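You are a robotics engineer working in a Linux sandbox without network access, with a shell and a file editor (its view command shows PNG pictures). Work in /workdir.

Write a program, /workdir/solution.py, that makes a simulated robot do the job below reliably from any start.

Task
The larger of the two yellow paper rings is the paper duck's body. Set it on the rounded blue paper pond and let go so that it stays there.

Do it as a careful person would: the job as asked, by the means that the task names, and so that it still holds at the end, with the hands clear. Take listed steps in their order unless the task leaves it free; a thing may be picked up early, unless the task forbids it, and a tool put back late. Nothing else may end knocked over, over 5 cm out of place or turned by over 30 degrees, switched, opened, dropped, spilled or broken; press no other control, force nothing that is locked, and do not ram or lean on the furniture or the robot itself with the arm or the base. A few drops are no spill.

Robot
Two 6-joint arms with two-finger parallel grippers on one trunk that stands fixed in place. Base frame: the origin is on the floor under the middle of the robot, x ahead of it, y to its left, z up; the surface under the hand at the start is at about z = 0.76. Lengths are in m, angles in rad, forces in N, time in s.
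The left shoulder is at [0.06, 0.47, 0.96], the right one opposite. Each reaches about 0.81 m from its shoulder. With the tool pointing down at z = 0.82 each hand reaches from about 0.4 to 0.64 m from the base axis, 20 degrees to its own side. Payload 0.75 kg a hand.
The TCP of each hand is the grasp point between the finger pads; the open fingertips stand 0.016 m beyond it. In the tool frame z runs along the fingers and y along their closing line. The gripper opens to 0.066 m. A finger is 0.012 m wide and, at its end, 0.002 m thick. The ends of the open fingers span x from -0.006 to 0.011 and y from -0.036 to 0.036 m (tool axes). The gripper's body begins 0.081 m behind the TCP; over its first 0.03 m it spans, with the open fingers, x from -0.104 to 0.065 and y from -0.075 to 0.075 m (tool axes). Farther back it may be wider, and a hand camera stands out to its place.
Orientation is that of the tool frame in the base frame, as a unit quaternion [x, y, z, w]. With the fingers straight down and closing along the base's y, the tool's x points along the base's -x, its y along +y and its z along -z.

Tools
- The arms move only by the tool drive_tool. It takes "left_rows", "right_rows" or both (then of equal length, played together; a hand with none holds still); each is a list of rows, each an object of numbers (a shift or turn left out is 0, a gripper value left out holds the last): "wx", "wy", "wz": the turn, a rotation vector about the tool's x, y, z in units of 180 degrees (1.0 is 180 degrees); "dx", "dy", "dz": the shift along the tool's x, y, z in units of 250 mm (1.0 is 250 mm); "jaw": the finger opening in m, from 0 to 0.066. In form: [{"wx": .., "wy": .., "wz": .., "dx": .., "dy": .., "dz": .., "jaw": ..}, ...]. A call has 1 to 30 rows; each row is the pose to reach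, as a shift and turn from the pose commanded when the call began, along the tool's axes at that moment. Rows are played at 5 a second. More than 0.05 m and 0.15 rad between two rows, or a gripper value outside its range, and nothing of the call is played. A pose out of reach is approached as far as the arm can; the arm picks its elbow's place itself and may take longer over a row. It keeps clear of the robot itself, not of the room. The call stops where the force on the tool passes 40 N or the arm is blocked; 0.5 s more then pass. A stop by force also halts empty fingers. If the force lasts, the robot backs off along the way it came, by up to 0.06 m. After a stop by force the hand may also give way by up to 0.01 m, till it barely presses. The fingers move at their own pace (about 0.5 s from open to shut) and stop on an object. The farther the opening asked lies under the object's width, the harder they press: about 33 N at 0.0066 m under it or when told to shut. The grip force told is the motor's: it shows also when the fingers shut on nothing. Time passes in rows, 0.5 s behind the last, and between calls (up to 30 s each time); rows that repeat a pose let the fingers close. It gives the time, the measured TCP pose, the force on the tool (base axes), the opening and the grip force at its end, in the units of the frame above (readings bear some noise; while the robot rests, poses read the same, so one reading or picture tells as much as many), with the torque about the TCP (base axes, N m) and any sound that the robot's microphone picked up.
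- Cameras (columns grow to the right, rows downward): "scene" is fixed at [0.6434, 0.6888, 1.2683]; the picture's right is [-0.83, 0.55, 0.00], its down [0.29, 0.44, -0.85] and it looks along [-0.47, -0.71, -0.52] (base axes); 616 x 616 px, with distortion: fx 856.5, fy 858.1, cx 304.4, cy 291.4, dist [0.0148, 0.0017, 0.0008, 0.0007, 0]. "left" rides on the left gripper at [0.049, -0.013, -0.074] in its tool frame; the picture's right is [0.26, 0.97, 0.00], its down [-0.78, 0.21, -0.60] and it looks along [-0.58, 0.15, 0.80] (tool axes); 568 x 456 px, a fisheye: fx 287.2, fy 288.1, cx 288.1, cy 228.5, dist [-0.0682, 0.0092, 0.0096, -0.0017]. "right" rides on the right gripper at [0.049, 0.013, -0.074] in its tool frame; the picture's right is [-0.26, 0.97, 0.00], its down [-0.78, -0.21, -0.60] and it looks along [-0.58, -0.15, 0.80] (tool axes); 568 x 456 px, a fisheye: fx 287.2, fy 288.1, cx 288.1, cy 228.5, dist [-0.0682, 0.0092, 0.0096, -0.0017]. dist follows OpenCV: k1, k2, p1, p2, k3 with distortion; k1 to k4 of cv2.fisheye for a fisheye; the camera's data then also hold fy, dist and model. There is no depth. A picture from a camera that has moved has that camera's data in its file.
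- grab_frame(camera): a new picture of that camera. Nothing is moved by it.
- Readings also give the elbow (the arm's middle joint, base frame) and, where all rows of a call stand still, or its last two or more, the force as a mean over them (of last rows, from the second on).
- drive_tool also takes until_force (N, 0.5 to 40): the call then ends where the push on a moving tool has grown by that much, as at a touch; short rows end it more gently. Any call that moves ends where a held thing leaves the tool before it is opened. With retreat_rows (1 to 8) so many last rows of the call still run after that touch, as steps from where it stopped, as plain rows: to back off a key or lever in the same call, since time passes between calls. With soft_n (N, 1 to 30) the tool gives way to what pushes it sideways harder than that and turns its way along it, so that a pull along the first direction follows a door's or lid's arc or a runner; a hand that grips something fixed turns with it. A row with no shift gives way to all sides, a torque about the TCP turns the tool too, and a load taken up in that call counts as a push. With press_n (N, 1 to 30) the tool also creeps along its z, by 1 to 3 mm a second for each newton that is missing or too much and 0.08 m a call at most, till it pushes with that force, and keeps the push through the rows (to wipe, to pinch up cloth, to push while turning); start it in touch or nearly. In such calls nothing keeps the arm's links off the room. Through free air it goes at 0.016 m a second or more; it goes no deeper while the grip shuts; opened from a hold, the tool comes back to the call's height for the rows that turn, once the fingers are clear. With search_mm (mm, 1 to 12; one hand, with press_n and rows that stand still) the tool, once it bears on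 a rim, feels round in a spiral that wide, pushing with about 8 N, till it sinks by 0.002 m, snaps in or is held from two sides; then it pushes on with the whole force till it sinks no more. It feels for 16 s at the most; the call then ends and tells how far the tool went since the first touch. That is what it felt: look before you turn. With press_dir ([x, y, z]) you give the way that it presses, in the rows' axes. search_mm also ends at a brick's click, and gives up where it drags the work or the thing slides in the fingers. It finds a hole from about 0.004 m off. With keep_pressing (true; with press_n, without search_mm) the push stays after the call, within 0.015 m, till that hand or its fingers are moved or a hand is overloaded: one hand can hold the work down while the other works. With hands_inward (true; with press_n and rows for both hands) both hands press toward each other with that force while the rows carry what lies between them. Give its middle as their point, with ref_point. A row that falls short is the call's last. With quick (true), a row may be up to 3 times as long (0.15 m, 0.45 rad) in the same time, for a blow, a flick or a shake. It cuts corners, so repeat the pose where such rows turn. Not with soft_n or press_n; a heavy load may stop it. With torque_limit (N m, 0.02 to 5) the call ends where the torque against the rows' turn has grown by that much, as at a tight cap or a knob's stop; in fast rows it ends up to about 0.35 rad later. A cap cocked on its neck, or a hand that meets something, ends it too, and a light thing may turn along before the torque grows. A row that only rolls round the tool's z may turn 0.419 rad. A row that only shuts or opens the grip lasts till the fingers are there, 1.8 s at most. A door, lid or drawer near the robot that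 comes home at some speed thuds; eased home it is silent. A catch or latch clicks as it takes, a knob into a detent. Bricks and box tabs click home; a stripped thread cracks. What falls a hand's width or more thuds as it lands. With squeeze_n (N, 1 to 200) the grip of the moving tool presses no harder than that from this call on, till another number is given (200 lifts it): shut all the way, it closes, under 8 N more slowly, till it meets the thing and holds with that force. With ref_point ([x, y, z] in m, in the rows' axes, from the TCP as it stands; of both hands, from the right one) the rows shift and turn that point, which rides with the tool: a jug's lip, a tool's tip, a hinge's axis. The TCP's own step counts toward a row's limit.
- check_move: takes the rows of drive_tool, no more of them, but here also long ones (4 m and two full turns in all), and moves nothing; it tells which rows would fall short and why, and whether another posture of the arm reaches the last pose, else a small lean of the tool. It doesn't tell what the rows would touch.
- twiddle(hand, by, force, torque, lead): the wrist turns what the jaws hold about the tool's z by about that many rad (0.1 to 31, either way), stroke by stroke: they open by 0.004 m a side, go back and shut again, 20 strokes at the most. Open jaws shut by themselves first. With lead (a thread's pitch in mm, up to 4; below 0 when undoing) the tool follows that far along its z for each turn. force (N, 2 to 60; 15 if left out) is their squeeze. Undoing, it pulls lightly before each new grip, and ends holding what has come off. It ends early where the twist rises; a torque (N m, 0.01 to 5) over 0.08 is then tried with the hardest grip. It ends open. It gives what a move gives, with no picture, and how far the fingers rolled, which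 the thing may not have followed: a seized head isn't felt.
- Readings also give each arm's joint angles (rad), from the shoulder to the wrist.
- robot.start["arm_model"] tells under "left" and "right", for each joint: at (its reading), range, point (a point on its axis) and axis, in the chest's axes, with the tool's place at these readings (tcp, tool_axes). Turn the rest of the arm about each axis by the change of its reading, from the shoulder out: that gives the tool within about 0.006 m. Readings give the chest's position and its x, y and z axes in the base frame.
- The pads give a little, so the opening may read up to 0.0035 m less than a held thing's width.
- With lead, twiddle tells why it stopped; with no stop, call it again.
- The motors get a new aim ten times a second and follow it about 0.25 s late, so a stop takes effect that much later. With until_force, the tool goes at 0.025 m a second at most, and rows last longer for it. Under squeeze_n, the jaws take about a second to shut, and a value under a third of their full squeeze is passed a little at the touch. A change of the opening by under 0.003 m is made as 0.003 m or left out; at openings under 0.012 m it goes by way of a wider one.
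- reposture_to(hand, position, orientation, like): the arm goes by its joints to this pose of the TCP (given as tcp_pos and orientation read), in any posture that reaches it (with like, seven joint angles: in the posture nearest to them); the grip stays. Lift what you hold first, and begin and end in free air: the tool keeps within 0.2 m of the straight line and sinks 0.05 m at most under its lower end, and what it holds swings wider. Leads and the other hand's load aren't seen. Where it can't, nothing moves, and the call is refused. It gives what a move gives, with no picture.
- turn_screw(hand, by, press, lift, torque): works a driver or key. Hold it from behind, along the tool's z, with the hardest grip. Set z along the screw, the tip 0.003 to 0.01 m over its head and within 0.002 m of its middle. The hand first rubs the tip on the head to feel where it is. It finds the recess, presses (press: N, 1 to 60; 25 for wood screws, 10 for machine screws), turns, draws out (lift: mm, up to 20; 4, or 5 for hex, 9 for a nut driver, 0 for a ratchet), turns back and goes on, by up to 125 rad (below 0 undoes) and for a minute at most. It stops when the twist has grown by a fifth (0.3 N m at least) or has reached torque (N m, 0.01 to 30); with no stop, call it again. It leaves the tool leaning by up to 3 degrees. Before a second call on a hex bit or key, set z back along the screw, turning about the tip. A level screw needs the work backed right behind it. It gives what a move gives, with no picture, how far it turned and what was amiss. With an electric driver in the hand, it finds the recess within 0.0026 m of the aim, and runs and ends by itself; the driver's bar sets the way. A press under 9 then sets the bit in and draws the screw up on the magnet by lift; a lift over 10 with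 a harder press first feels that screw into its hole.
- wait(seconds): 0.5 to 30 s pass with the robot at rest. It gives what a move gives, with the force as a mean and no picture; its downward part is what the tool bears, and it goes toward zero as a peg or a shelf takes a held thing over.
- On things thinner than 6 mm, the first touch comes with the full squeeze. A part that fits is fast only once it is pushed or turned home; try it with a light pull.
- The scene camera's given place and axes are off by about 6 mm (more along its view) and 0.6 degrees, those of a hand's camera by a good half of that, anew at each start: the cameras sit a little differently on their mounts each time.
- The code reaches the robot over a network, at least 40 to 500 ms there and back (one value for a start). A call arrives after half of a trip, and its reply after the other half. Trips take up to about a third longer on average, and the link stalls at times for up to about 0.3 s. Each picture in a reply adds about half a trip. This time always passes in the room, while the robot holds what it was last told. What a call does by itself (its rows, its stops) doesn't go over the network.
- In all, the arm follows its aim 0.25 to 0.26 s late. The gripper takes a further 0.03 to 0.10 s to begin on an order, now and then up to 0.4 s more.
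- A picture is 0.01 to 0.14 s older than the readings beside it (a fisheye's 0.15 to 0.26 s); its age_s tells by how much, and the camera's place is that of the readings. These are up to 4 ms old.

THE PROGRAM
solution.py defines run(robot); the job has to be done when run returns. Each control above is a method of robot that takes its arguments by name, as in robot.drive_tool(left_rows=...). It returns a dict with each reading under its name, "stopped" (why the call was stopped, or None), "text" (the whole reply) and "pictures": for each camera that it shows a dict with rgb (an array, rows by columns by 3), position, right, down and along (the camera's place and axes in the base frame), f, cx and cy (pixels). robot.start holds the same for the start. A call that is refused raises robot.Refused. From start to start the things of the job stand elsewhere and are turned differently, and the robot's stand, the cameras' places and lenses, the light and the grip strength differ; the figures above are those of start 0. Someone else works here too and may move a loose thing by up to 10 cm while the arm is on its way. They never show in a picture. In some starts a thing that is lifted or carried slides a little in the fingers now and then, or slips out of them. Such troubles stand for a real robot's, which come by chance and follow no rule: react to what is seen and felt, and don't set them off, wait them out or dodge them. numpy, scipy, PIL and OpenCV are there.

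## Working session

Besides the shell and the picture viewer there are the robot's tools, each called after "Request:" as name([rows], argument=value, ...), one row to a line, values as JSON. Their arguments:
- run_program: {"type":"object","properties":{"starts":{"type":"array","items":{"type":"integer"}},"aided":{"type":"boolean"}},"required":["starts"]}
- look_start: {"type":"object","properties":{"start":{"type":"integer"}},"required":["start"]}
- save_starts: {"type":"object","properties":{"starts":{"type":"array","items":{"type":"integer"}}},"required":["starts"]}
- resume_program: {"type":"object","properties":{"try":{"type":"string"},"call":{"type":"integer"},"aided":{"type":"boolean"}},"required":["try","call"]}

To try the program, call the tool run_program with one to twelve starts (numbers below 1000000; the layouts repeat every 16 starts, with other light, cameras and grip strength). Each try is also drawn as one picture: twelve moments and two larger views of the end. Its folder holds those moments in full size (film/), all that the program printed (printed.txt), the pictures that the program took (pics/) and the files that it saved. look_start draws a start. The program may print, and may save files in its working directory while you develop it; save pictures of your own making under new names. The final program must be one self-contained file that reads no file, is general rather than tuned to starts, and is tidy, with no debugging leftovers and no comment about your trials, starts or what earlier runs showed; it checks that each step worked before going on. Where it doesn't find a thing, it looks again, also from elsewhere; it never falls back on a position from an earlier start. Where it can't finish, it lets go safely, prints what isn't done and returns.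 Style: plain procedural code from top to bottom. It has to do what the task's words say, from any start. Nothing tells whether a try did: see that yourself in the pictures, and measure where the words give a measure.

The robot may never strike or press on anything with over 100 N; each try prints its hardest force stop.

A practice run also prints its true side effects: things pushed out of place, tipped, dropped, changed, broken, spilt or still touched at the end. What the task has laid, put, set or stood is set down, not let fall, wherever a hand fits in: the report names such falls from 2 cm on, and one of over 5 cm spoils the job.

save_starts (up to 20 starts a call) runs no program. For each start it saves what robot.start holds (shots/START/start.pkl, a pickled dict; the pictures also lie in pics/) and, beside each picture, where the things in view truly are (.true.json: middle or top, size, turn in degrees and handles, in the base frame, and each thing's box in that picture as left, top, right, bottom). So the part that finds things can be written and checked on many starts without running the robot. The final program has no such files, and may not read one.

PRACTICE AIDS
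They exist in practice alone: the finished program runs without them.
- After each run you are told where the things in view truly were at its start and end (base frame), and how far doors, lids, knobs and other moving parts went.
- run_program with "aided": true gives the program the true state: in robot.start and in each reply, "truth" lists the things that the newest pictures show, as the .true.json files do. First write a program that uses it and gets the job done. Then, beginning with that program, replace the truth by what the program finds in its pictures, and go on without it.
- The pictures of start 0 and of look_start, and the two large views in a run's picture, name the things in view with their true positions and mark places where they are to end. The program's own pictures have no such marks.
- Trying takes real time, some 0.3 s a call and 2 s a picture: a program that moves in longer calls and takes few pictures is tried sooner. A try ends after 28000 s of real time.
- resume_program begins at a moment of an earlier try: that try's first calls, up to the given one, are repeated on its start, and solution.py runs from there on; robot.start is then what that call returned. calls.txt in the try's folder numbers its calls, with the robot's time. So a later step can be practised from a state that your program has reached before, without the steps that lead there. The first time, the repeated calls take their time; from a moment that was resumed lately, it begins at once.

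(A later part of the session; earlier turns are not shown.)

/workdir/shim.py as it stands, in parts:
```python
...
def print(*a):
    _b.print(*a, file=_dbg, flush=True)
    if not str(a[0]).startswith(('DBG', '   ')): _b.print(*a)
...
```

View /workdir/runs/014_start10409/film.png

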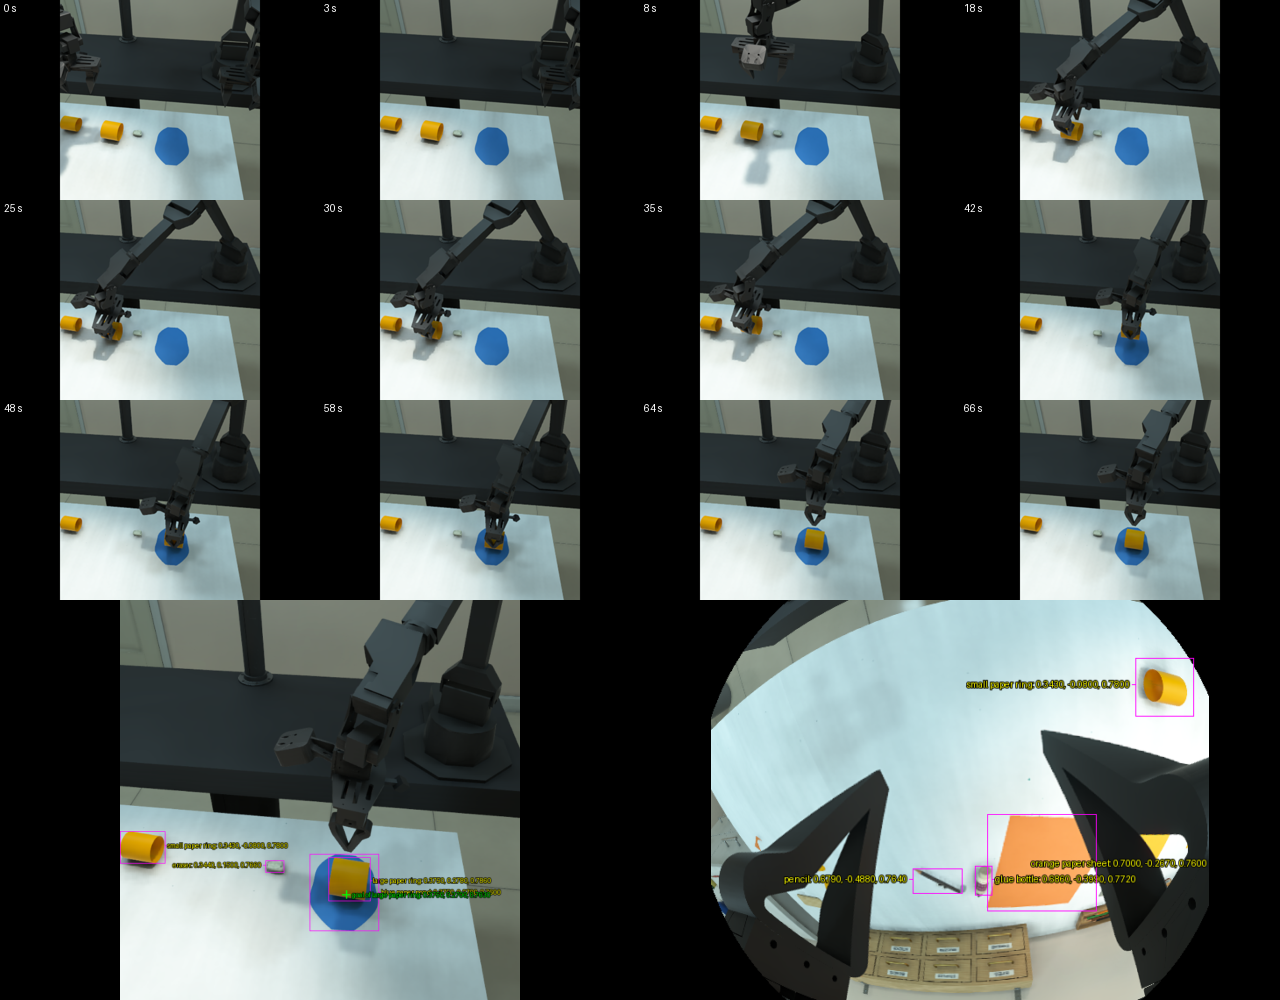

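Request:
run_program(starts=[160012,240013,320014,480015,560028,640029,720030,800031,880047,960003,333331,777777], aided=false)

```text
start 160012: the program ran to its end; ended at 65 s after 49 calls; force stops 0; side effects: none; picture: runs/015_start160012/film.png
truly, at the start (base frame, m): large paper ring middle [0.363, 0.07, 0.786], its own corners [[0.368, 0.041, 0.762], [0.355, 0.043, 0.76], [0.361, 0.099, 0.76], [0.375, 0.097, 0.762]], 33% lying open; blue paper pond middle [0.375, 0.27, 0.76], its own corners [[0.32, 0.23, 0.76], [0.423, 0.228, 0.76], [0.42, 0.315, 0.76], [0.318, 0.306, 0.76]], 100% lying open; small paper ring middle [0.343, -0.08, 0.78], its own corners [[0.349, -0.108, 0.762], [0.336, -0.107, 0.76], [0.341, -0.052, 0.76], [0.354, -0.054, 0.762]], 33% lying open; eraser middle [0.28, 0.12, 0.766], turned -90.0 degrees; short paper strip middle [0.67, 0.285, 0.76], its own corners [[0.59, 0.262, 0.76], [0.748, 0.253, 0.76], [0.75, 0.308, 0.76], [0.593, 0.316, 0.76]], 100% lying open; long paper strip middle [0.67, 0.195, 0.76], its own corners [[0.573, 0.162, 0.76], [0.77, 0.173, 0.76], [0.767, 0.227, 0.76], [0.57, 0.217, 0.76]], 100% lying open; yellow paper sheet middle [0.698, -0.037, 0.76], its own corners [[0.61, 0.067, 0.76], [0.594, -0.122, 0.76], [0.783, -0.14, 0.76], [0.804, 0.046, 0.76]], 100% lying open
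truly, at the end (base frame, m): large paper ring middle [0.371, 0.269, 0.786], its own corners [[0.376, 0.24, 0.762], [0.362, 0.242, 0.76], [0.37, 0.298, 0.76], [0.383, 0.296, 0.762]], 34% lying open; blue paper pond middle [0.375, 0.27, 0.76], its own corners [[0.32, 0.23, 0.76], [0.424, 0.228, 0.76], [0.421, 0.315, 0.76], [0.318, 0.307, 0.76]], 100% lying open; eraser middle [0.28, 0.12, 0.766], turned -90.0 degrees; short paper strip middle [0.67, 0.285, 0.76], its own corners [[0.59, 0.262, 0.76], [0.748, 0.253, 0.76], [0.75, 0.308, 0.76], [0.593, 0.316, 0.76]], 100% lying open; long paper strip middle [0.67, 0.195, 0.76], its own corners [[0.573, 0.162, 0.76], [0.77, 0.173, 0.76], [0.767, 0.227, 0.76], [0.57, 0.217, 0.76]], 100% lying open; small paper ring middle [0.343, -0.08, 0.78], its own corners [[0.349, -0.108, 0.762], [0.336, -0.107, 0.76], [0.341, -0.052, 0.76], [0.354, -0.054, 0.762]], 33% lying open; glue bottle middle [0.686, -0.399, 0.772], turned -107.0 degrees; paper beak middle [0.535, -0.665, 0.761], its own corners [[0.524, -0.651, 0.761], [0.531, -0.682, 0.761], [0.546, -0.679, 0.761], [0.539, -0.648, 0.761]], 100% lying open; pencil middle [0.679, -0.488, 0.764], turned 128.0 degrees; orange paper sheet middle [0.7, -0.267, 0.76], its own corners [[0.588, -0.129, 0.76], [0.537, -0.332, 0.76], [0.812, -0.406, 0.76], [0.861, -0.199, 0.76]], 100% lying open
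the ring lies 3 mm from the pond's middle
done: the large ring rests on the pond

start 240013: the program ran to its end; ended at 88 s after 55 calls; force stops 0; side effects: none; picture: runs/015_start240013/film.png
truly, at the start (base frame, m): large paper ring middle [0.363, 0.07, 0.786], its own corners [[0.368, 0.041, 0.762], [0.355, 0.043, 0.76], [0.361, 0.099, 0.76], [0.375, 0.097, 0.762]], 33% lying open; blue paper pond middle [0.375, 0.27, 0.76], its own corners [[0.32, 0.23, 0.76], [0.423, 0.228, 0.76], [0.42, 0.315, 0.76], [0.317, 0.306, 0.76]], 100% lying open; small paper ring middle [0.343, -0.08, 0.78], its own corners [[0.349, -0.108, 0.762], [0.336, -0.106, 0.76], [0.341, -0.052, 0.76], [0.354, -0.053, 0.762]], 33% lying open; eraser middle [0.388, 0.15, 0.766], turned -90.0 degrees; short paper strip middle [0.67, 0.285, 0.76], its own corners [[0.59, 0.262, 0.76], [0.747, 0.253, 0.76], [0.75, 0.308, 0.76], [0.593, 0.317, 0.76]], 100% lying open; long paper strip middle [0.67, 0.195, 0.76], its own corners [[0.573, 0.162, 0.76], [0.77, 0.173, 0.76], [0.767, 0.228, 0.76], [0.57, 0.217, 0.76]], 100% lying open
truly, at the end (base frame, m): large paper ring middle [0.375, 0.268, 0.786], its own corners [[0.38, 0.238, 0.762], [0.367, 0.24, 0.76], [0.373, 0.296, 0.76], [0.387, 0.295, 0.762]], 33% lying open; blue paper pond middle [0.375, 0.27, 0.76], its own corners [[0.32, 0.23, 0.76], [0.423, 0.228, 0.76], [0.42, 0.315, 0.76], [0.317, 0.306, 0.76]], 100% lying open; eraser middle [0.388, 0.15, 0.766], turned -90.0 degrees; short paper strip middle [0.67, 0.285, 0.76], its own corners [[0.59, 0.262, 0.76], [0.747, 0.253, 0.76], [0.75, 0.308, 0.76], [0.593, 0.317, 0.76]], 100% lying open; long paper strip middle [0.67, 0.195, 0.76],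 its own corners [[0.573, 0.162, 0.76], [0.77, 0.173, 0.76], [0.767, 0.228, 0.76], [0.57, 0.217, 0.76]], 100% lying open; small paper ring middle [0.343, -0.08, 0.78], its own corners [[0.349, -0.108, 0.762], [0.336, -0.106, 0.76], [0.341, -0.052, 0.76], [0.354, -0.053, 0.762]], 33% lying open; glue bottle middle [0.686, -0.399, 0.772], turned -107.0 degrees; paper beak middle [0.535, -0.665, 0.761], its own corners [[0.524, -0.651, 0.761], [0.531, -0.682, 0.761], [0.546, -0.679, 0.761], [0.539, -0.648, 0.761]], 100% lying open; pencil middle [0.679, -0.487, 0.764], turned 128.0 degrees; orange paper sheet middle [0.7, -0.267, 0.76], its own corners [[0.588, -0.129, 0.76], [0.537, -0.332, 0.76], [0.812, -0.406, 0.76], [0.861, -0.199, 0.76]], 100% lying open
the ring lies 2 mm from the pond's middle
done: the large ring rests on the pond

start 320014: the program ran to its end; ended at 73 s after 56 calls; force stops 0; side effects: none; picture: runs/015_start320014/film.png
truly, at the start (base frame, m): large paper ring middle [0.363, 0.02, 0.786], its own corners [[0.368, -0.009, 0.762], [0.355, -0.007, 0.76], [0.361, 0.049, 0.76], [0.375, 0.047, 0.762]], 33% lying open; blue paper pond middle [0.375, 0.22, 0.76], its own corners [[0.32, 0.18, 0.76], [0.423, 0.178, 0.76], [0.42, 0.265, 0.76], [0.317, 0.256, 0.76]], 100% lying open; small paper ring middle [0.343, -0.13, 0.78], its own corners [[0.349, -0.158, 0.762], [0.336, -0.157, 0.76], [0.341, -0.102, 0.76], [0.354, -0.104, 0.762]], 33% lying open; eraser middle [0.234, 0.1, 0.766], turned -90.0 degrees; yellow paper sheet middle [0.698, -0.087, 0.76], its own corners [[0.61, 0.017, 0.76], [0.594, -0.172, 0.76], [0.783, -0.19, 0.76], [0.804, -0.004, 0.76]], 100% lying open; short paper strip middle [0.67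, 0.235, 0.76], its own corners [[0.59, 0.212, 0.76], [0.747, 0.203, 0.76], [0.75, 0.258, 0.76], [0.593, 0.266, 0.76]], 100% lying open; steel ruler middle [0.708, -0.139, 0.76], turned 177.0 degrees; long paper strip middle [0.67, 0.145, 0.76], its own corners [[0.573, 0.112, 0.76], [0.77, 0.123, 0.76], [0.767, 0.177, 0.76], [0.57, 0.167, 0.76]], 100% lying open
truly, at the end (base frame, m): large paper ring middle [0.377, 0.215, 0.786], its own corners [[0.382, 0.186, 0.762], [0.368, 0.188, 0.76], [0.376, 0.243, 0.76], [0.389, 0.242, 0.762]], 33% lying open; blue paper pond middle [0.375, 0.22, 0.76], its own corners [[0.32, 0.18, 0.76], [0.423, 0.178, 0.76], [0.42, 0.265, 0.76], [0.318, 0.256, 0.76]], 100% lying open; small paper ring middle [0.343, -0.13, 0.78], its own corners [[0.349, -0.158, 0.762], [0.336, -0.157, 0.76], [0.341, -0.102, 0.76], [0.354, -0.104, 0.762]], 33% lying open; short paper strip middle [0.67, 0.235, 0.76], its own corners [[0.59, 0.212, 0.76], [0.747, 0.203, 0.76], [0.75, 0.258, 0.76], [0.593, 0.266, 0.76]], 100% lying open; long paper strip middle [0.67, 0.145, 0.76], its own corners [[0.573, 0.112, 0.76], [0.77, 0.123, 0.76], [0.767, 0.177, 0.76], [0.57, 0.167, 0.76]], 100% lying open; glue bottle middle [0.686, -0.449, 0.772], turned -107.0 degrees; orange paper sheet middle [0.7, -0.317, 0.76], its own corners [[0.588, -0.179, 0.76], [0.537, -0.382, 0.76], [0.812, -0.456, 0.76], [0.861, -0.249, 0.76]], 100% lying open
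the ring lies 5 mm from the pond's middle
done: the large ring rests on the pond

start 480015: the program ran to its end; ended at 91 s after 55 calls; force stops 0; side effects: none; picture: runs/015_start480015/film.png
truly, at the start (base frame, m): large paper ring middle [0.363, 0.02, 0.786], its own corners [[0.368, -0.009, 0.762], [0.355, -0.007, 0.76], [0.361, 0.049, 0.76], [0.375, 0.047, 0.762]], 33% lying open; blue paper pond middle [0.375, 0.22, 0.76], its own corners [[0.32, 0.18, 0.76], [0.423, 0.178, 0.76], [0.42, 0.265, 0.76], [0.317, 0.256, 0.76]], 100% lying open; small paper ring middle [0.343, -0.13, 0.78], its own corners [[0.349, -0.158, 0.762], [0.336, -0.157, 0.76], [0.341, -0.102, 0.76], [0.354, -0.104, 0.762]], 33% lying open; eraser middle [0.415, 0.1, 0.766], turned -90.0 degrees; yellow paper sheet middle [0.698, -0.087, 0.76], its own corners [[0.61, 0.017, 0.76], [0.594, -0.172, 0.76], [0.783, -0.19, 0.76], [0.804, -0.004, 0.76]], 100% lying open; steel ruler middle [0.708, -0.139, 0.76], turned 177.0 degrees; short paper strip middle [0.67, 0.235, 0.76], its own corners [[0.59, 0.212, 0.76], [0.747, 0.203, 0.76], [0.75, 0.258, 0.76], [0.593, 0.266, 0.76]], 100% lying open
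truly, at the end (base frame, m): large paper ring middle [0.383, 0.22, 0.786], its own corners [[0.39, 0.191, 0.762], [0.376, 0.193, 0.76], [0.381, 0.249, 0.76], [0.395, 0.248, 0.762]], 33% lying open; blue paper pond middle [0.375, 0.22, 0.76], its own corners [[0.32, 0.18, 0.76], [0.423, 0.178, 0.76], [0.42, 0.265, 0.76], [0.318, 0.256, 0.76]], 100% lying open; eraser middle [0.415, 0.1, 0.766], turned -90.0 degrees; small paper ring middle [0.343, -0.13, 0.78], its own corners [[0.349, -0.158, 0.762], [0.336, -0.157, 0.76], [0.341, -0.102, 0.76], [0.354, -0.104, 0.762]], 33% lying open; short paper strip middle [0.67, 0.235, 0.76], its own corners [[0.59, 0.212, 0.76], [0.747, 0.203, 0.76], [0.75, 0.258, 0.76], [0.593, 0.266, 0.76]], 100% lying open; long paper strip middle [0.67, 0.145, 0.76], its own corners [[0.573, 0.112, 0.76], [0.77, 0.123, 0.76], [0.767, 0.177, 0.76], [0.57, 0.167, 0.76]], 100% lying open; glue bottle middle [0.686, -0.449, 0.772], turned -107.0 degrees; orange paper sheet middle [0.7, -0.317, 0.76], its own corners [[0.588, -0.179, 0.76], [0.537, -0.382, 0.76], [0.812, -0.456, 0.76], [0.861, -0.249, 0.76]], 100% lying open
the ring lies 6 mm from the pond's middle
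done: the large ring rests on the pond

start 560028: the program ran to its end; ended at 63 s after 51 calls; force stops 0; side effects: none; picture: runs/015_start560028/film.png
truly, at the start (base frame, m): large paper ring middle [0.363, 0.07, 0.786], its own corners [[0.368, 0.041, 0.762], [0.355, 0.043, 0.76], [0.361, 0.099, 0.76], [0.375, 0.097, 0.762]], 33% lying open; blue paper pond middle [0.375, 0.27, 0.76], its own corners [[0.32, 0.23, 0.76], [0.423, 0.228, 0.76], [0.42, 0.315, 0.76], [0.318, 0.306, 0.76]], 100% lying open; small paper ring middle [0.343, -0.08, 0.78], its own corners [[0.349, -0.108, 0.762], [0.336, -0.107, 0.76], [0.341, -0.052, 0.76], [0.354, -0.054, 0.762]], 33% lying open; eraser middle [0.28, 0.12, 0.766], turned -90.0 degrees; short paper strip middle [0.67, 0.285, 0.76], its own corners [[0.59, 0.262, 0.76], [0.748, 0.253, 0.76], [0.75, 0.308, 0.76], [0.593, 0.316, 0.76]], 100% lying open; long paper strip middle [0.67, 0.195, 0.76], its own corners [[0.573, 0.162, 0.76], [0.77, 0.173, 0.76], [0.767, 0.227, 0.76], [0.57, 0.217, 0.76]], 100% lying open; yellow paper sheet middle [0.698, -0.037, 0.76], its own corners [[0.61, 0.067, 0.76], [0.594, -0.122, 0.76], [0.783, -0.14, 0.76], [0.804, 0.046, 0.76]], 100% lying open; steel ruler middle [0.708, -0.089, 0.76], turned 177.0 degrees
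truly, at the end (base frame, m): large paper ring middle [0.371, 0.269, 0.786], its own corners [[0.376, 0.239, 0.762], [0.362, 0.241, 0.76], [0.369, 0.297, 0.76], [0.383, 0.296, 0.762]], 33% lying open; blue paper pond middle [0.375, 0.27, 0.76], its own corners [[0.32, 0.23, 0.76], [0.423, 0.228, 0.76], [0.42, 0.315, 0.76], [0.318, 0.306, 0.76]], 100% lying open; eraser middle [0.28, 0.12, 0.766], turned -90.0 degrees; short paper strip middle [0.67, 0.285, 0.76], its own corners [[0.59, 0.262, 0.76], [0.748, 0.253, 0.76], [0.75, 0.308, 0.76], [0.593, 0.316, 0.76]], 100% lying open; long paper strip middle [0.67, 0.195, 0.76], its own corners [[0.573, 0.162, 0.76], [0.77, 0.173, 0.76], [0.767, 0.227, 0.76], [0.57, 0.217, 0.76]], 100% lying open; small paper ring middle [0.343, -0.08, 0.78], its own corners [[0.349, -0.108, 0.762], [0.336, -0.107, 0.76], [0.341, -0.052, 0.76], [0.354, -0.054, 0.762]], 33% lying open; glue bottle middle [0.686, -0.399, 0.772], turned -107.0 degrees; paper beak middle [0.535, -0.665, 0.761], its own corners [[0.524, -0.651, 0.761], [0.531, -0.682, 0.761], [0.546, -0.679, 0.761], [0.539, -0.648, 0.761]], 100% lying open; pencil middle [0.679, -0.488, 0.764], turned 128.0 degrees; orange paper sheet middle [0.7, -0.267, 0.76], its own corners [[0.588, -0.129, 0.76], [0.537, -0.332, 0.76], [0.812, -0.406, 0.76], [0.861, -0.199, 0.76]], 100% lying open
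the ring lies 2 mm from the pond's middle
done: the large ring rests on the pond

start 640029: the program ran to its end; ended at 73 s after 53 calls; force stops 0; side effects: none; picture: runs/015_start640029/film.png
truly, at the start (base frame, m): large paper ring middle [0.363, 0.07, 0.786], its own corners [[0.368, 0.041, 0.762], [0.355, 0.043, 0.76], [0.361, 0.099, 0.76], [0.375, 0.097, 0.762]], 33% lying open; blue paper pond middle [0.375, 0.27, 0.76], its own corners [[0.32, 0.23, 0.76], [0.423, 0.228, 0.76], [0.42, 0.315, 0.76], [0.318, 0.306, 0.76]], 100% lying open; small paper ring middle [0.343, -0.08, 0.78], its own corners [[0.349, -0.108, 0.762], [0.336, -0.107, 0.76], [0.341, -0.052, 0.76], [0.354, -0.054, 0.762]], 33% lying open; eraser middle [0.388, 0.15, 0.766], turned -90.0 degrees; short paper strip middle [0.67, 0.285, 0.76], its own corners [[0.59, 0.262, 0.76], [0.748, 0.253, 0.76], [0.75, 0.308, 0.76], [0.593, 0.316, 0.76]], 100% lying open; yellow paper sheet middle [0.698, -0.037, 0.76], its own corners [[0.61, 0.067, 0.76], [0.594, -0.122, 0.76], [0.783, -0.14, 0.76], [0.804, 0.046, 0.76]], 100% lying open
truly, at the end (base frame, m): large paper ring middle [0.374, 0.267, 0.786], its own corners [[0.38, 0.238, 0.762], [0.366, 0.239, 0.76], [0.373, 0.295, 0.76], [0.387, 0.294, 0.762]], 33% lying open; blue paper pond middle [0.375, 0.27, 0.76], its own corners [[0.32, 0.23, 0.76], [0.423, 0.228, 0.76], [0.42, 0.315, 0.76], [0.318, 0.306, 0.76]], 100% lying open; eraser middle [0.388, 0.15, 0.766], turned -90.0 degrees; short paper strip middle [0.67, 0.285, 0.76], its own corners [[0.59, 0.262, 0.76], [0.748, 0.253, 0.76], [0.75, 0.308, 0.76], [0.593, 0.316, 0.76]], 100% lying open; long paper strip middle [0.67, 0.195,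 0.76], its own corners [[0.573, 0.162, 0.76], [0.77, 0.173, 0.76], [0.767, 0.227, 0.76], [0.57, 0.217, 0.76]], 100% lying open; small paper ring middle [0.343, -0.08, 0.78], its own corners [[0.349, -0.108, 0.762], [0.336, -0.107, 0.76], [0.341, -0.052, 0.76], [0.354, -0.054, 0.762]], 33% lying open; glue bottle middle [0.686, -0.399, 0.772], turned -107.0 degrees; pencil middle [0.679, -0.488, 0.764], turned 128.0 degrees; orange paper sheet middle [0.7, -0.267, 0.76], its own corners [[0.588, -0.129, 0.76], [0.537, -0.332, 0.76], [0.812, -0.406, 0.76], [0.861, -0.199, 0.76]], 100% lying open
the ring lies 2 mm from the pond's middle
done: the large ring rests on the pond

start 720030: the program ran to its end; ended at 74 s after 49 calls; force stops 0; side effects: none; picture: runs/015_start720030/film.png
truly, at the start (base frame, m): large paper ring middle [0.363, 0.02, 0.786], its own corners [[0.368, -0.009, 0.762], [0.355, -0.007, 0.76], [0.361, 0.049, 0.76], [0.375, 0.047, 0.762]], 33% lying open; blue paper pond middle [0.375, 0.22, 0.76], its own corners [[0.32, 0.18, 0.76], [0.423, 0.178, 0.76], [0.42, 0.265, 0.76], [0.317, 0.256, 0.76]], 100% lying open; small paper ring middle [0.343, -0.13, 0.78], its own corners [[0.349, -0.158, 0.762], [0.336, -0.157, 0.76], [0.341, -0.102, 0.76], [0.354, -0.104, 0.762]], 33% lying open; eraser middle [0.234, 0.1, 0.766], turned -90.0 degrees; short paper strip middle [0.67, 0.235, 0.76], its own corners [[0.59, 0.212, 0.76], [0.747, 0.203, 0.76], [0.75, 0.258, 0.76], [0.593, 0.266, 0.76]], 100% lying open; long paper strip middle [0.67, 0.145, 0.76], its own corners [[0.573, 0.112, 0.76], [0.77, 0.123, 0.76], [0.767, 0.177, 0.76], [0.57, 0.167, 0.76]], 100% lying open; yellow paper sheet middle [0.698,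 -0.087, 0.76], its own corners [[0.61, 0.017, 0.76], [0.594, -0.172, 0.76], [0.783, -0.19, 0.76], [0.804, -0.004, 0.76]], 100% lying open
truly, at the end (base frame, m): large paper ring middle [0.375, 0.215, 0.786], its own corners [[0.38, 0.186, 0.762], [0.367, 0.188, 0.76], [0.374, 0.244, 0.76], [0.388, 0.242, 0.762]], 33% lying open; blue paper pond middle [0.375, 0.22, 0.76], its own corners [[0.32, 0.18, 0.76], [0.423, 0.178, 0.76], [0.42, 0.265, 0.76], [0.317, 0.256, 0.76]], 100% lying open; eraser middle [0.234, 0.1, 0.766], turned -90.0 degrees; small paper ring middle [0.343, -0.13, 0.78], its own corners [[0.349, -0.158, 0.762], [0.336, -0.157, 0.76], [0.341, -0.102, 0.76], [0.354, -0.104, 0.762]], 33% lying open; short paper strip middle [0.67, 0.235, 0.76], its own corners [[0.59, 0.212, 0.76], [0.747, 0.203, 0.76], [0.75, 0.258, 0.76], [0.593, 0.266, 0.76]], 100% lying open; long paper strip middle [0.67, 0.145, 0.76], its own corners [[0.573, 0.112, 0.76], [0.77, 0.123, 0.76], [0.767, 0.177, 0.76], [0.57, 0.167, 0.76]], 100% lying open; glue bottle middle [0.686, -0.449, 0.772], turned -107.0 degrees; orange paper sheet middle [0.7, -0.317, 0.76], its own corners [[0.588, -0.179, 0.76], [0.537, -0.382, 0.76], [0.812, -0.456, 0.76], [0.861, -0.249, 0.76]], 100% lying open
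the ring lies 4 mm from the pond's middle
done: the large ring rests on the pond

start 800031: the program ran to its end; ended at 69 s after 57 calls; force stops 0; side effects: none; picture: runs/015_start800031/film.png
truly, at the start (base frame, m): large paper ring middle [0.363, 0.02, 0.786], its own corners [[0.368, -0.009, 0.762], [0.355, -0.007, 0.76], [0.361, 0.049, 0.76], [0.375, 0.047, 0.762]], 33% lying open; blue paper pond middle [0.375, 0.22, 0.76], its own corners [[0.32, 0.18, 0.76], [0.423, 0.178, 0.76], [0.42, 0.265, 0.76], [0.317, 0.256, 0.76]], 100% lying open; small paper ring middle [0.343, -0.13, 0.78], its own corners [[0.349, -0.158, 0.762], [0.336, -0.156, 0.76], [0.341, -0.102, 0.76], [0.354, -0.103, 0.762]], 33% lying open; eraser middle [0.415, 0.1, 0.766], turned -90.0 degrees; short paper strip middle [0.67, 0.235, 0.76], its own corners [[0.59, 0.212, 0.76], [0.747, 0.203, 0.76], [0.75, 0.258, 0.76], [0.593, 0.267, 0.76]], 100% lying open; long paper strip middle [0.67, 0.145, 0.76], its own corners [[0.573, 0.112, 0.76], [0.77, 0.123, 0.76], [0.767, 0.178, 0.76], [0.57, 0.167, 0.76]], 100% lying open; yellow paper sheet middle [0.698, -0.087, 0.76], its own corners [[0.61, 0.017, 0.76], [0.594, -0.172, 0.76], [0.783, -0.189, 0.76], [0.804, -0.004, 0.76]], 100% lying open; steel ruler middle [0.708, -0.139, 0.76], turned 177.0 degrees
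truly, at the end (base frame, m): large paper ring middle [0.38, 0.222, 0.786], its own corners [[0.386, 0.193, 0.762], [0.372, 0.195, 0.76], [0.378, 0.251, 0.76], [0.391, 0.25, 0.762]], 33% lying open; blue paper pond middle [0.375, 0.22, 0.76], its own corners [[0.32, 0.18, 0.76], [0.423, 0.179, 0.76], [0.42, 0.266, 0.76], [0.317, 0.257, 0.76]], 100% lying open; eraser middle [0.415, 0.1, 0.766], turned -90.0 degrees; small paper ring middle [0.343, -0.13, 0.78], its own corners [[0.349, -0.158, 0.762], [0.336, -0.156, 0.76], [0.341, -0.102, 0.76], [0.354, -0.103, 0.762]], 33% lying open; short paper strip middle [0.67, 0.235, 0.76], its own corners [[0.59, 0.212, 0.76], [0.747, 0.203, 0.76], [0.75, 0.258, 0.76], [0.593, 0.267, 0.76]], 100% lying open; long paper strip middle [0.67, 0.145, 0.76], its own corners [[0.573, 0.112, 0.76], [0.77, 0.123, 0.76], [0.767, 0.178, 0.76], [0.57, 0.167, 0.76]], 100% lying open; glue bottle middle [0.686, -0.449, 0.772], turned -107.0 degrees; orange paper sheet middle [0.7, -0.317, 0.76], its own corners [[0.588, -0.179, 0.76], [0.537, -0.382, 0.76], [0.812, -0.456, 0.76], [0.861, -0.249, 0.76]], 100% lying open
the ring lies 3 mm from the pond's middle
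done: the large ring rests on the pond

start 880047: the program ran to its end; ended at 69 s after 52 calls; force stops 0; side effects: none; picture: runs/015_start880047/film.png
truly, at the start (base frame, m): large paper ring middle [0.363, 0.02, 0.786], its own corners [[0.368, -0.009, 0.762], [0.355, -0.007, 0.76], [0.361, 0.049, 0.76], [0.375, 0.047, 0.762]], 33% lying open; blue paper pond middle [0.375, 0.22, 0.76], its own corners [[0.32, 0.18, 0.76], [0.423, 0.178, 0.76], [0.42, 0.265, 0.76], [0.317, 0.256, 0.76]], 100% lying open; small paper ring middle [0.343, -0.13, 0.78], its own corners [[0.349, -0.158, 0.762], [0.336, -0.157, 0.76], [0.341, -0.102, 0.76], [0.354, -0.104, 0.762]], 33% lying open; eraser middle [0.415, 0.1, 0.766], turned -90.0 degrees; short paper strip middle [0.67, 0.235, 0.76], its own corners [[0.59, 0.212, 0.76], [0.747, 0.203, 0.76], [0.75, 0.258, 0.76], [0.593, 0.266, 0.76]], 100% lying open; long paper strip middle [0.67, 0.145, 0.76], its own corners [[0.573, 0.112, 0.76], [0.77, 0.123, 0.76], [0.767, 0.177, 0.76], [0.57, 0.167, 0.76]], 100% lying open
truly, at the end (base frame, m): large paper ring middle [0.373, 0.222, 0.787], its own corners [[0.387, 0.193, 0.767], [0.374, 0.194, 0.76], [0.38, 0.25, 0.76], [0.392, 0.249, 0.767]], 33% lying open; blue paper pond middle [0.375, 0.22, 0.76], its own corners [[0.32, 0.18, 0.76], [0.423, 0.178, 0.76], [0.42, 0.265, 0.76], [0.318, 0.256, 0.76]], 100% lying open; eraser middle [0.415, 0.1, 0.766], turned -90.0 degrees; small paper ring middle [0.343, -0.13, 0.78], its own corners [[0.349, -0.158, 0.762], [0.336, -0.157, 0.76], [0.341, -0.102, 0.76], [0.354, -0.104, 0.762]], 33% lying open; short paper strip middle [0.67, 0.235, 0.76], its own corners [[0.59, 0.212, 0.76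], [0.747, 0.203, 0.76], [0.75, 0.258, 0.76], [0.593, 0.266, 0.76]], 100% lying open; long paper strip middle [0.67, 0.145, 0.76], its own corners [[0.573, 0.112, 0.76], [0.77, 0.123, 0.76], [0.767, 0.177, 0.76], [0.57, 0.167, 0.76]], 100% lying open; glue bottle middle [0.686, -0.449, 0.772], turned -107.0 degrees; orange paper sheet middle [0.7, -0.317, 0.76], its own corners [[0.588, -0.179, 0.76], [0.537, -0.382, 0.76], [0.812, -0.456, 0.76], [0.861, -0.249, 0.76]], 100% lying open
the ring lies 6 mm from the pond's middle
done: the large ring rests on the pond

start 960003: the program ran to its end; ended at 64 s after 51 calls; force stops 0; side effects: none; picture: runs/015_start960003/film.png
truly, at the start (base frame, m): large paper ring middle [0.363, 0.12, 0.786], its own corners [[0.368, 0.091, 0.762], [0.355, 0.093, 0.76], [0.361, 0.149, 0.76], [0.375, 0.147, 0.762]], 33% lying open; blue paper pond middle [0.375, 0.32, 0.76], its own corners [[0.32, 0.28, 0.76], [0.423, 0.278, 0.76], [0.42, 0.365, 0.76], [0.318, 0.356, 0.76]], 100% lying open; small paper ring middle [0.343, -0.03, 0.78], its own corners [[0.349, -0.058, 0.762], [0.336, -0.057, 0.76], [0.341, -0.002, 0.76], [0.354, -0.004, 0.762]], 33% lying open; eraser middle [0.43, 0.2, 0.766], turned -90.0 degrees; short paper strip middle [0.67, 0.335, 0.76], its own corners [[0.59, 0.312, 0.76], [0.748, 0.303, 0.76], [0.75, 0.358, 0.76], [0.593, 0.366, 0.76]], 100% lying open; long paper strip middle [0.67, 0.245, 0.76], its own corners [[0.573, 0.212, 0.76], [0.77, 0.223, 0.76], [0.767, 0.277, 0.76], [0.57, 0.267, 0.76]], 100% lying open; yellow paper sheet middle [0.698, 0.013, 0.76], its own corners [[0.61, 0.117, 0.76], [0.594, -0.072, 0.76], [0.783, -0.09, 0.76], [0.804, 0.096, 0.76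]], 100% lying open
truly, at the end (base frame, m): large paper ring middle [0.373, 0.32, 0.786], its own corners [[0.378, 0.291, 0.762], [0.365, 0.292, 0.76], [0.371, 0.348, 0.76], [0.385, 0.347, 0.762]], 33% lying open; blue paper pond middle [0.375, 0.32, 0.76], its own corners [[0.32, 0.28, 0.76], [0.423, 0.278, 0.76], [0.42, 0.365, 0.76], [0.318, 0.356, 0.76]], 100% lying open; eraser middle [0.43, 0.2, 0.766], turned -90.0 degrees; short paper strip middle [0.67, 0.335, 0.76], its own corners [[0.59, 0.312, 0.76], [0.748, 0.303, 0.76], [0.75, 0.358, 0.76], [0.593, 0.366, 0.76]], 100% lying open; long paper strip middle [0.67, 0.245, 0.76], its own corners [[0.573, 0.212, 0.76], [0.77, 0.223, 0.76], [0.767, 0.277, 0.76], [0.57, 0.267, 0.76]], 100% lying open; small paper ring middle [0.343, -0.03, 0.78], its own corners [[0.349, -0.058, 0.762], [0.336, -0.057, 0.76], [0.341, -0.002, 0.76], [0.354, -0.004, 0.762]], 33% lying open; glue bottle middle [0.686, -0.349, 0.772], turned -107.0 degrees; pencil middle [0.679, -0.438, 0.764], turned 128.0 degrees; clear cap middle [0.712, -0.394, 0.766], turned -110.0 degrees
the ring lies 2 mm from the pond's middle
done: the large ring rests on the pond

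start 333331: the program ran to its end; ended at 65 s after 46 calls; force stops 0; side effects: none; picture: runs/015_start333331/film.png
truly, at the start (base frame, m): large paper ring middle [0.363, 0.12, 0.786], its own corners [[0.368, 0.091, 0.762], [0.355, 0.093, 0.76], [0.361, 0.149, 0.76], [0.375, 0.147, 0.762]], 33% lying open; blue paper pond middle [0.375, 0.32, 0.76], its own corners [[0.32, 0.28, 0.76], [0.423, 0.278, 0.76], [0.42, 0.365, 0.76], [0.318, 0.356, 0.76]], 100% lying open; small paper ring middle [0.343, -0.03, 0.78], its own corners [[0.349, -0.058, 0.762], [0.336, -0.057, 0.76], [0.341, -0.002, 0.76], [0.354, -0.004, 0.762]], 33% lying open; eraser middle [0.43, 0.2, 0.766], turned -90.0 degrees; yellow paper sheet middle [0.698, 0.013, 0.76], its own corners [[0.61, 0.117, 0.76], [0.594, -0.072, 0.76], [0.783, -0.09, 0.76], [0.804, 0.096, 0.76]], 100% lying open; short paper strip middle [0.67, 0.335, 0.76], its own corners [[0.59, 0.312, 0.76], [0.748, 0.303, 0.76], [0.75, 0.358, 0.76], [0.593, 0.366, 0.76]], 100% lying open; steel ruler middle [0.708, -0.039, 0.76], turned 177.0 degrees
truly, at the end (base frame, m): large paper ring middle [0.371, 0.322, 0.786], its own corners [[0.376, 0.293, 0.762], [0.363, 0.295, 0.76], [0.369, 0.351, 0.76], [0.383, 0.349, 0.762]], 33% lying open; blue paper pond middle [0.375, 0.32, 0.76], its own corners [[0.32, 0.28, 0.76], [0.423, 0.278, 0.76], [0.42, 0.365, 0.76], [0.318, 0.356, 0.76]], 100% lying open; eraser middle [0.43, 0.2, 0.766], turned -90.0 degrees; short paper strip middle [0.67, 0.335, 0.76], its own corners [[0.59, 0.312, 0.76], [0.748, 0.303, 0.76], [0.75, 0.358, 0.76], [0.593, 0.366, 0.76]], 100% lying open; long paper strip middle [0.67, 0.245, 0.76], its own corners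 [[0.573, 0.212, 0.76], [0.77, 0.223, 0.76], [0.767, 0.277, 0.76], [0.57, 0.267, 0.76]], 100% lying open; small paper ring middle [0.343, -0.03, 0.78], its own corners [[0.349, -0.058, 0.762], [0.336, -0.057, 0.76], [0.341, -0.002, 0.76], [0.354, -0.004, 0.762]], 33% lying open; glue bottle middle [0.686, -0.349, 0.772], turned -107.0 degrees; pencil middle [0.679, -0.438, 0.764], turned 128.0 degrees; clear cap middle [0.712, -0.394, 0.766], turned -110.0 degrees
the ring lies 2 mm from the pond's middle
done: the large ring rests on the pond

start 777777: the program ran to its end; ended at 56 s after 47 calls; force stops 0; side effects: none; picture: runs/015_start777777/film.png
truly, at the start (base frame, m): large paper ring middle [0.363, 0.07, 0.786], its own corners [[0.368, 0.041, 0.762], [0.355, 0.043, 0.76], [0.361, 0.099, 0.76], [0.375, 0.097, 0.762]], 33% lying open; blue paper pond middle [0.375, 0.27, 0.76], its own corners [[0.32, 0.23, 0.76], [0.423, 0.228, 0.76], [0.42, 0.315, 0.76], [0.318, 0.306, 0.76]], 100% lying open; eraser middle [0.28, 0.002, 0.766], turned -90.0 degrees; small paper ring middle [0.343, -0.08, 0.78], its own corners [[0.349, -0.108, 0.762], [0.336, -0.107, 0.76], [0.341, -0.052, 0.76], [0.354, -0.054, 0.762]], 33% lying open; short paper strip middle [0.67, 0.285, 0.76], its own corners [[0.59, 0.262, 0.76], [0.748, 0.253, 0.76], [0.75, 0.308, 0.76], [0.593, 0.316, 0.76]], 100% lying open; long paper strip middle [0.67, 0.195, 0.76], its own corners [[0.573, 0.162, 0.76], [0.77, 0.173, 0.76], [0.767, 0.227, 0.76], [0.57, 0.217, 0.76]], 100% lying open; yellow paper sheet middle [0.698, -0.037, 0.76], its own corners [[0.61, 0.067, 0.76], [0.594, -0.122, 0.76], [0.783, -0.14, 0.76], [0.804, 0.046, 0.76]], 100% lying open
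truly, at the end (base frame, m): large paper ring middle [0.375, 0.27, 0.786], its own corners [[0.38, 0.241, 0.762], [0.366, 0.242, 0.76], [0.373, 0.298, 0.76], [0.387, 0.297, 0.762]], 33% lying open; blue paper pond middle [0.375, 0.27, 0.76], its own corners [[0.32, 0.23, 0.76], [0.423, 0.228, 0.76], [0.42, 0.315, 0.76], [0.318, 0.306, 0.76]], 100% lying open; eraser middle [0.28, 0.002, 0.766], turned -90.0 degrees; short paper strip middle [0.67, 0.285, 0.76], its own corners [[0.59, 0.262, 0.76], [0.748, 0.253, 0.76], [0.75, 0.308, 0.76], [0.593, 0.316, 0.76]], 100% lying open; long paper strip middle [0.67, 0.195, 0.76], its own corners [[0.573, 0.162, 0.76], [0.77, 0.173, 0.76], [0.767, 0.227, 0.76], [0.57, 0.217, 0.76]], 100% lying open; small paper ring middle [0.343, -0.08, 0.78], its own corners [[0.349, -0.108, 0.762], [0.336, -0.107, 0.76], [0.341, -0.052, 0.76], [0.354, -0.054, 0.762]], 33% lying open; glue bottle middle [0.686, -0.399, 0.772], turned -107.0 degrees; paper beak middle [0.535, -0.665, 0.761], its own corners [[0.524, -0.651, 0.761], [0.531, -0.682, 0.761], [0.546, -0.679, 0.761], [0.539, -0.648, 0.761]], 100% lying open; pencil middle [0.679, -0.488, 0.764], turned 128.0 degrees; orange paper sheet middle [0.7, -0.267, 0.76], its own corners [[0.588, -0.129, 0.76], [0.537, -0.332, 0.76], [0.812, -0.406, 0.76], [0.861, -0.199, 0.76]], 100% lying open
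the ring lies 1 mm from the pond's middle
done: the large ring rests on the pond
```

View /workdir/runs/015_start880047/film.png

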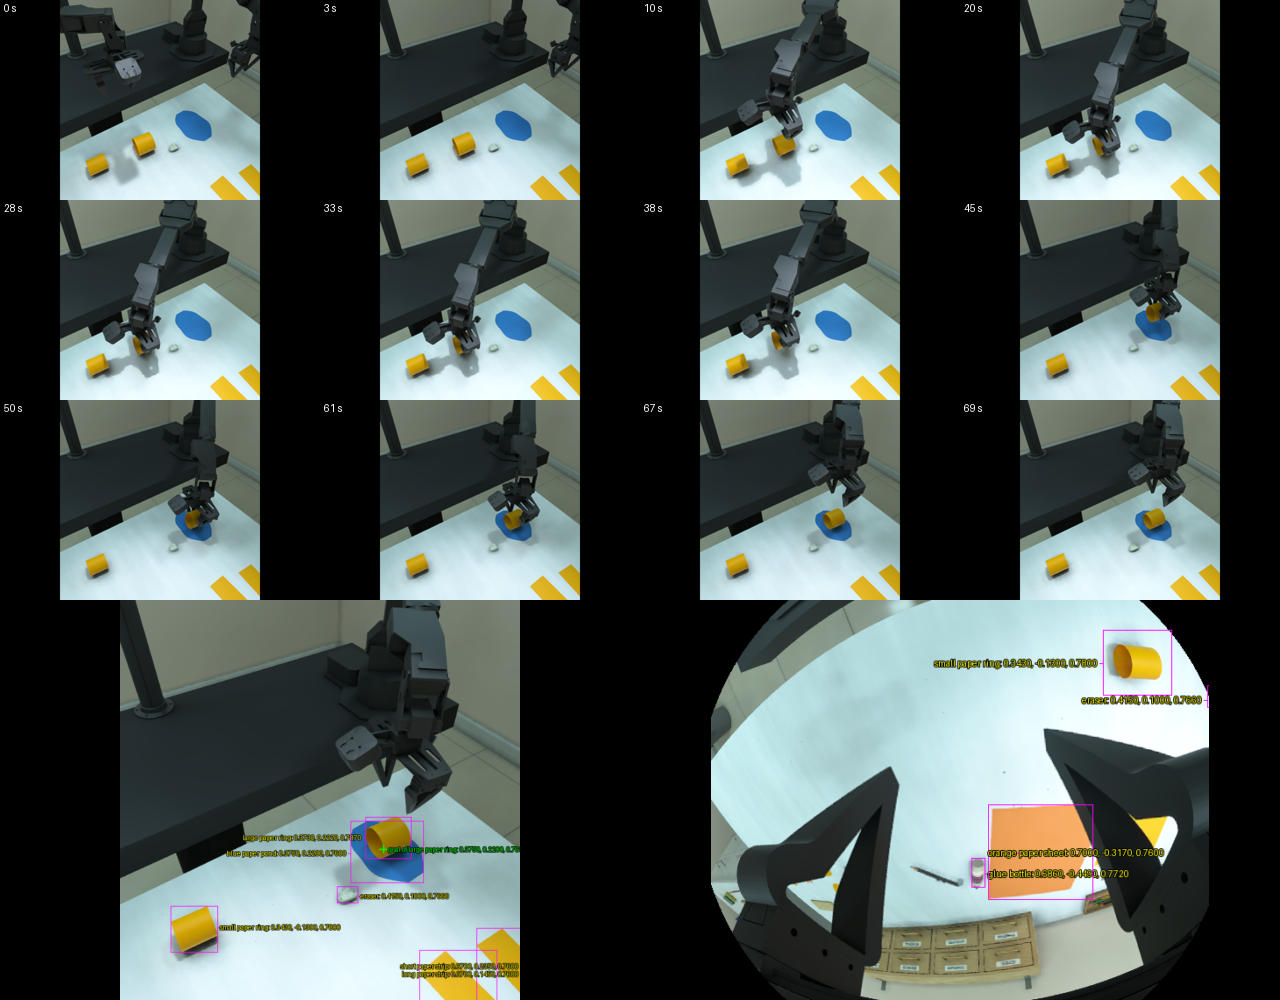

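```bash
cd /workdir/runs/015_start880047 && ls . film pics | head -80; tail -22 calls.txt | cut -c1-170
```

```text
.:
calls.txt
film
film.png
pics
printed.txt
solution.py

film:
00_0s.png
01_3s.png
02_10s.png
03_20s.png
04_28s.png
05_33s.png
06_38s.png
07_45s.png
08_50s.png
09_61s.png
10_67s.png
11_69s.png

pics:
000_left.json
000_left.png
000_right.json
000_right.png
000_scene.json
000_scene.png
002_scene.json
002_scene.png
004_left.json
004_left.png
007_left.json
007_left.png
009_left.json
009_left.png
011_left.json
011_left.png
013_left.json
013_left.png
016_left.json
016_left.png
018_left.json
018_left.png
021_left.json
021_left.png
024_left.json
024_left.png
036_left.json
036_left.png
038_left.json
038_left.png
041_left.json
041_left.png
044_left.json
044_left.png
063_left.json
063_left.png
31 42.3 s drive_tool
32 42.4 s grab_frame
33 45.2 s drive_tool
34 45.4 s grab_frame
35 47.4 s drive_tool
36 48.8 s drive_tool
37 49.0 s grab_frame
38 50.4 s drive_tool
39 51.6 s drive_tool
40 53.5 s drive_tool
41 54.7 s drive_tool
42 56.0 s drive_tool
43 57.2 s drive_tool
44 58.5 s drive_tool
45 59.7 s drive_tool
46 61.2 s drive_tool
47 62.9 s drive_tool
48 64.5 s drive_tool
49 66.0 s drive_tool
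50 67.0 s drive_tool
51 69.2 s wait
52 69.3 s grab_frame
```

```bash
cd /workdir && python - <<'E'
import cv2,numpy as np,glob
for d in sorted(glob.glob('runs/014_*')+glob.glob('runs/015_*')):
    fs=sorted(glob.glob(d+'/film/*.png'))[-2:]
    ms=[]
    for f in fs:
        hsv=cv2.cvtColor(cv2.imread(f),cv2.COLOR_BGR2HSV)
        y=((hsv[...,0]>=11)&(hsv[...,0]<=36)&(hsv[...,1]>110)&(hsv[...,2]>50)).astype(np.uint8)
        b=(hsv[...,0]>=97)&(hsv[...,0]<=114)&(hsv[...,1]>130)&(hsv[...,2]>70)
        pc=np.argwhere(b).mean(0)[::-1]
        n,l,st,c=cv2.connectedComponentsWithStats(y)
        k=min((i for i in range(1,n) if st[i,4]>200),key=lambda i:np.linalg.norm(c[i]-pc))
        ms.append((c[k],st[k,2]))
    print(d[5:],[f.split('_')[-1][:-4] for f in fs],'shift px %.2f'%np.linalg.norm(ms[0][0]-ms[1][0]),'ring width px',ms[1][1])
E
cmp solution.py runs/015_start880047/solution.py && echo same file
```

```text
014_start10409 ['64s', '66s'] shift px 0.09 ring width px 41
014_start11210 ['63s', '67s'] shift px 1.79 ring width px 64
014_start12811 ['66s', '70s'] shift px 0.15 ring width px 61
014_start1600 ['81s', '86s'] shift px 0.90 ring width px 66
014_start2417 ['69s', '69s'] shift px 0.06 ring width px 61
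014_start3202 ['80s', '81s'] shift px 0.03 ring width px 41
014_start4819 ['72s', '76s'] shift px 0.76 ring width px 34
014_start5604 ['63s', '66s'] shift px 0.02 ring width px 66
014_start6421 ['84s', '90s'] shift px 1.78 ring width px 58
014_start7206 ['71s', '75s'] shift px 0.05 ring width px 40
014_start8023 ['75s', '80s'] shift px 2.41 ring width px 66
014_start9608 ['76s', '81s'] shift px 0.04 ring width px 62
015_start160012 ['65s', '65s'] shift px 0.05 ring width px 35
015_start240013 ['83s', '88s'] shift px 2.42 ring width px 65
015_start320014 ['72s', '73s'] shift px 0.03 ring width px 64
015_start333331 ['62s', '65s'] shift px 0.10 ring width px 37
015_start480015 ['86s', '91s'] shift px 1.69 ring width px 57
015_start560028 ['63s', '63s'] shift px 0.04 ring width px 64
015_start640029 ['72s', '73s'] shift px 0.17 ring width px 36
015_start720030 ['70s', '74s'] shift px 0.05 ring width px 48
015_start777777 ['56s', '56s'] shift px 0.06 ring width px 33
015_start800031 ['69s', '69s'] shift px 0.05 ring width px 67
015_start880047 ['67s', '69s'] shift px 0.03 ring width px 45
015_start960003 ['62s', '64s'] shift px 0.04 ring width px 60
same file
```

```bash
cd /workdir && python - <<'E'
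import cv2,numpy as np,glob
cols=[]
for d in ['014_start11210','014_start6421','014_start8023','015_start240013','015_start480015']:
    fs=sorted(glob.glob('runs/'+d+'/film/*.png'))[-2:]
    a,b=[cv2.imread(f) for f in fs]
    hsv=cv2.cvtColor(b,cv2.COLOR_BGR2HSV)
    m=(hsv[...,0]>=97)&(hsv[...,0]<=114)&(hsv[...,1]>130)&(hsv[...,2]>70)
    y,x=np.median(np.argwhere(m),0).astype(int)
    crop=lambda im:cv2.resize(cv2.getRectSubPix(im,(150,150),(float(x),float(y-25))),(330,330),interpolation=cv2.INTER_CUBIC)
    cols.append(np.vstack([crop(a),crop(b),cv2.absdiff(crop(a),crop(b))*2]))
cv2.imwrite('/tmp/still.png',np.hstack(cols))
E
```

```text
(no output)
```

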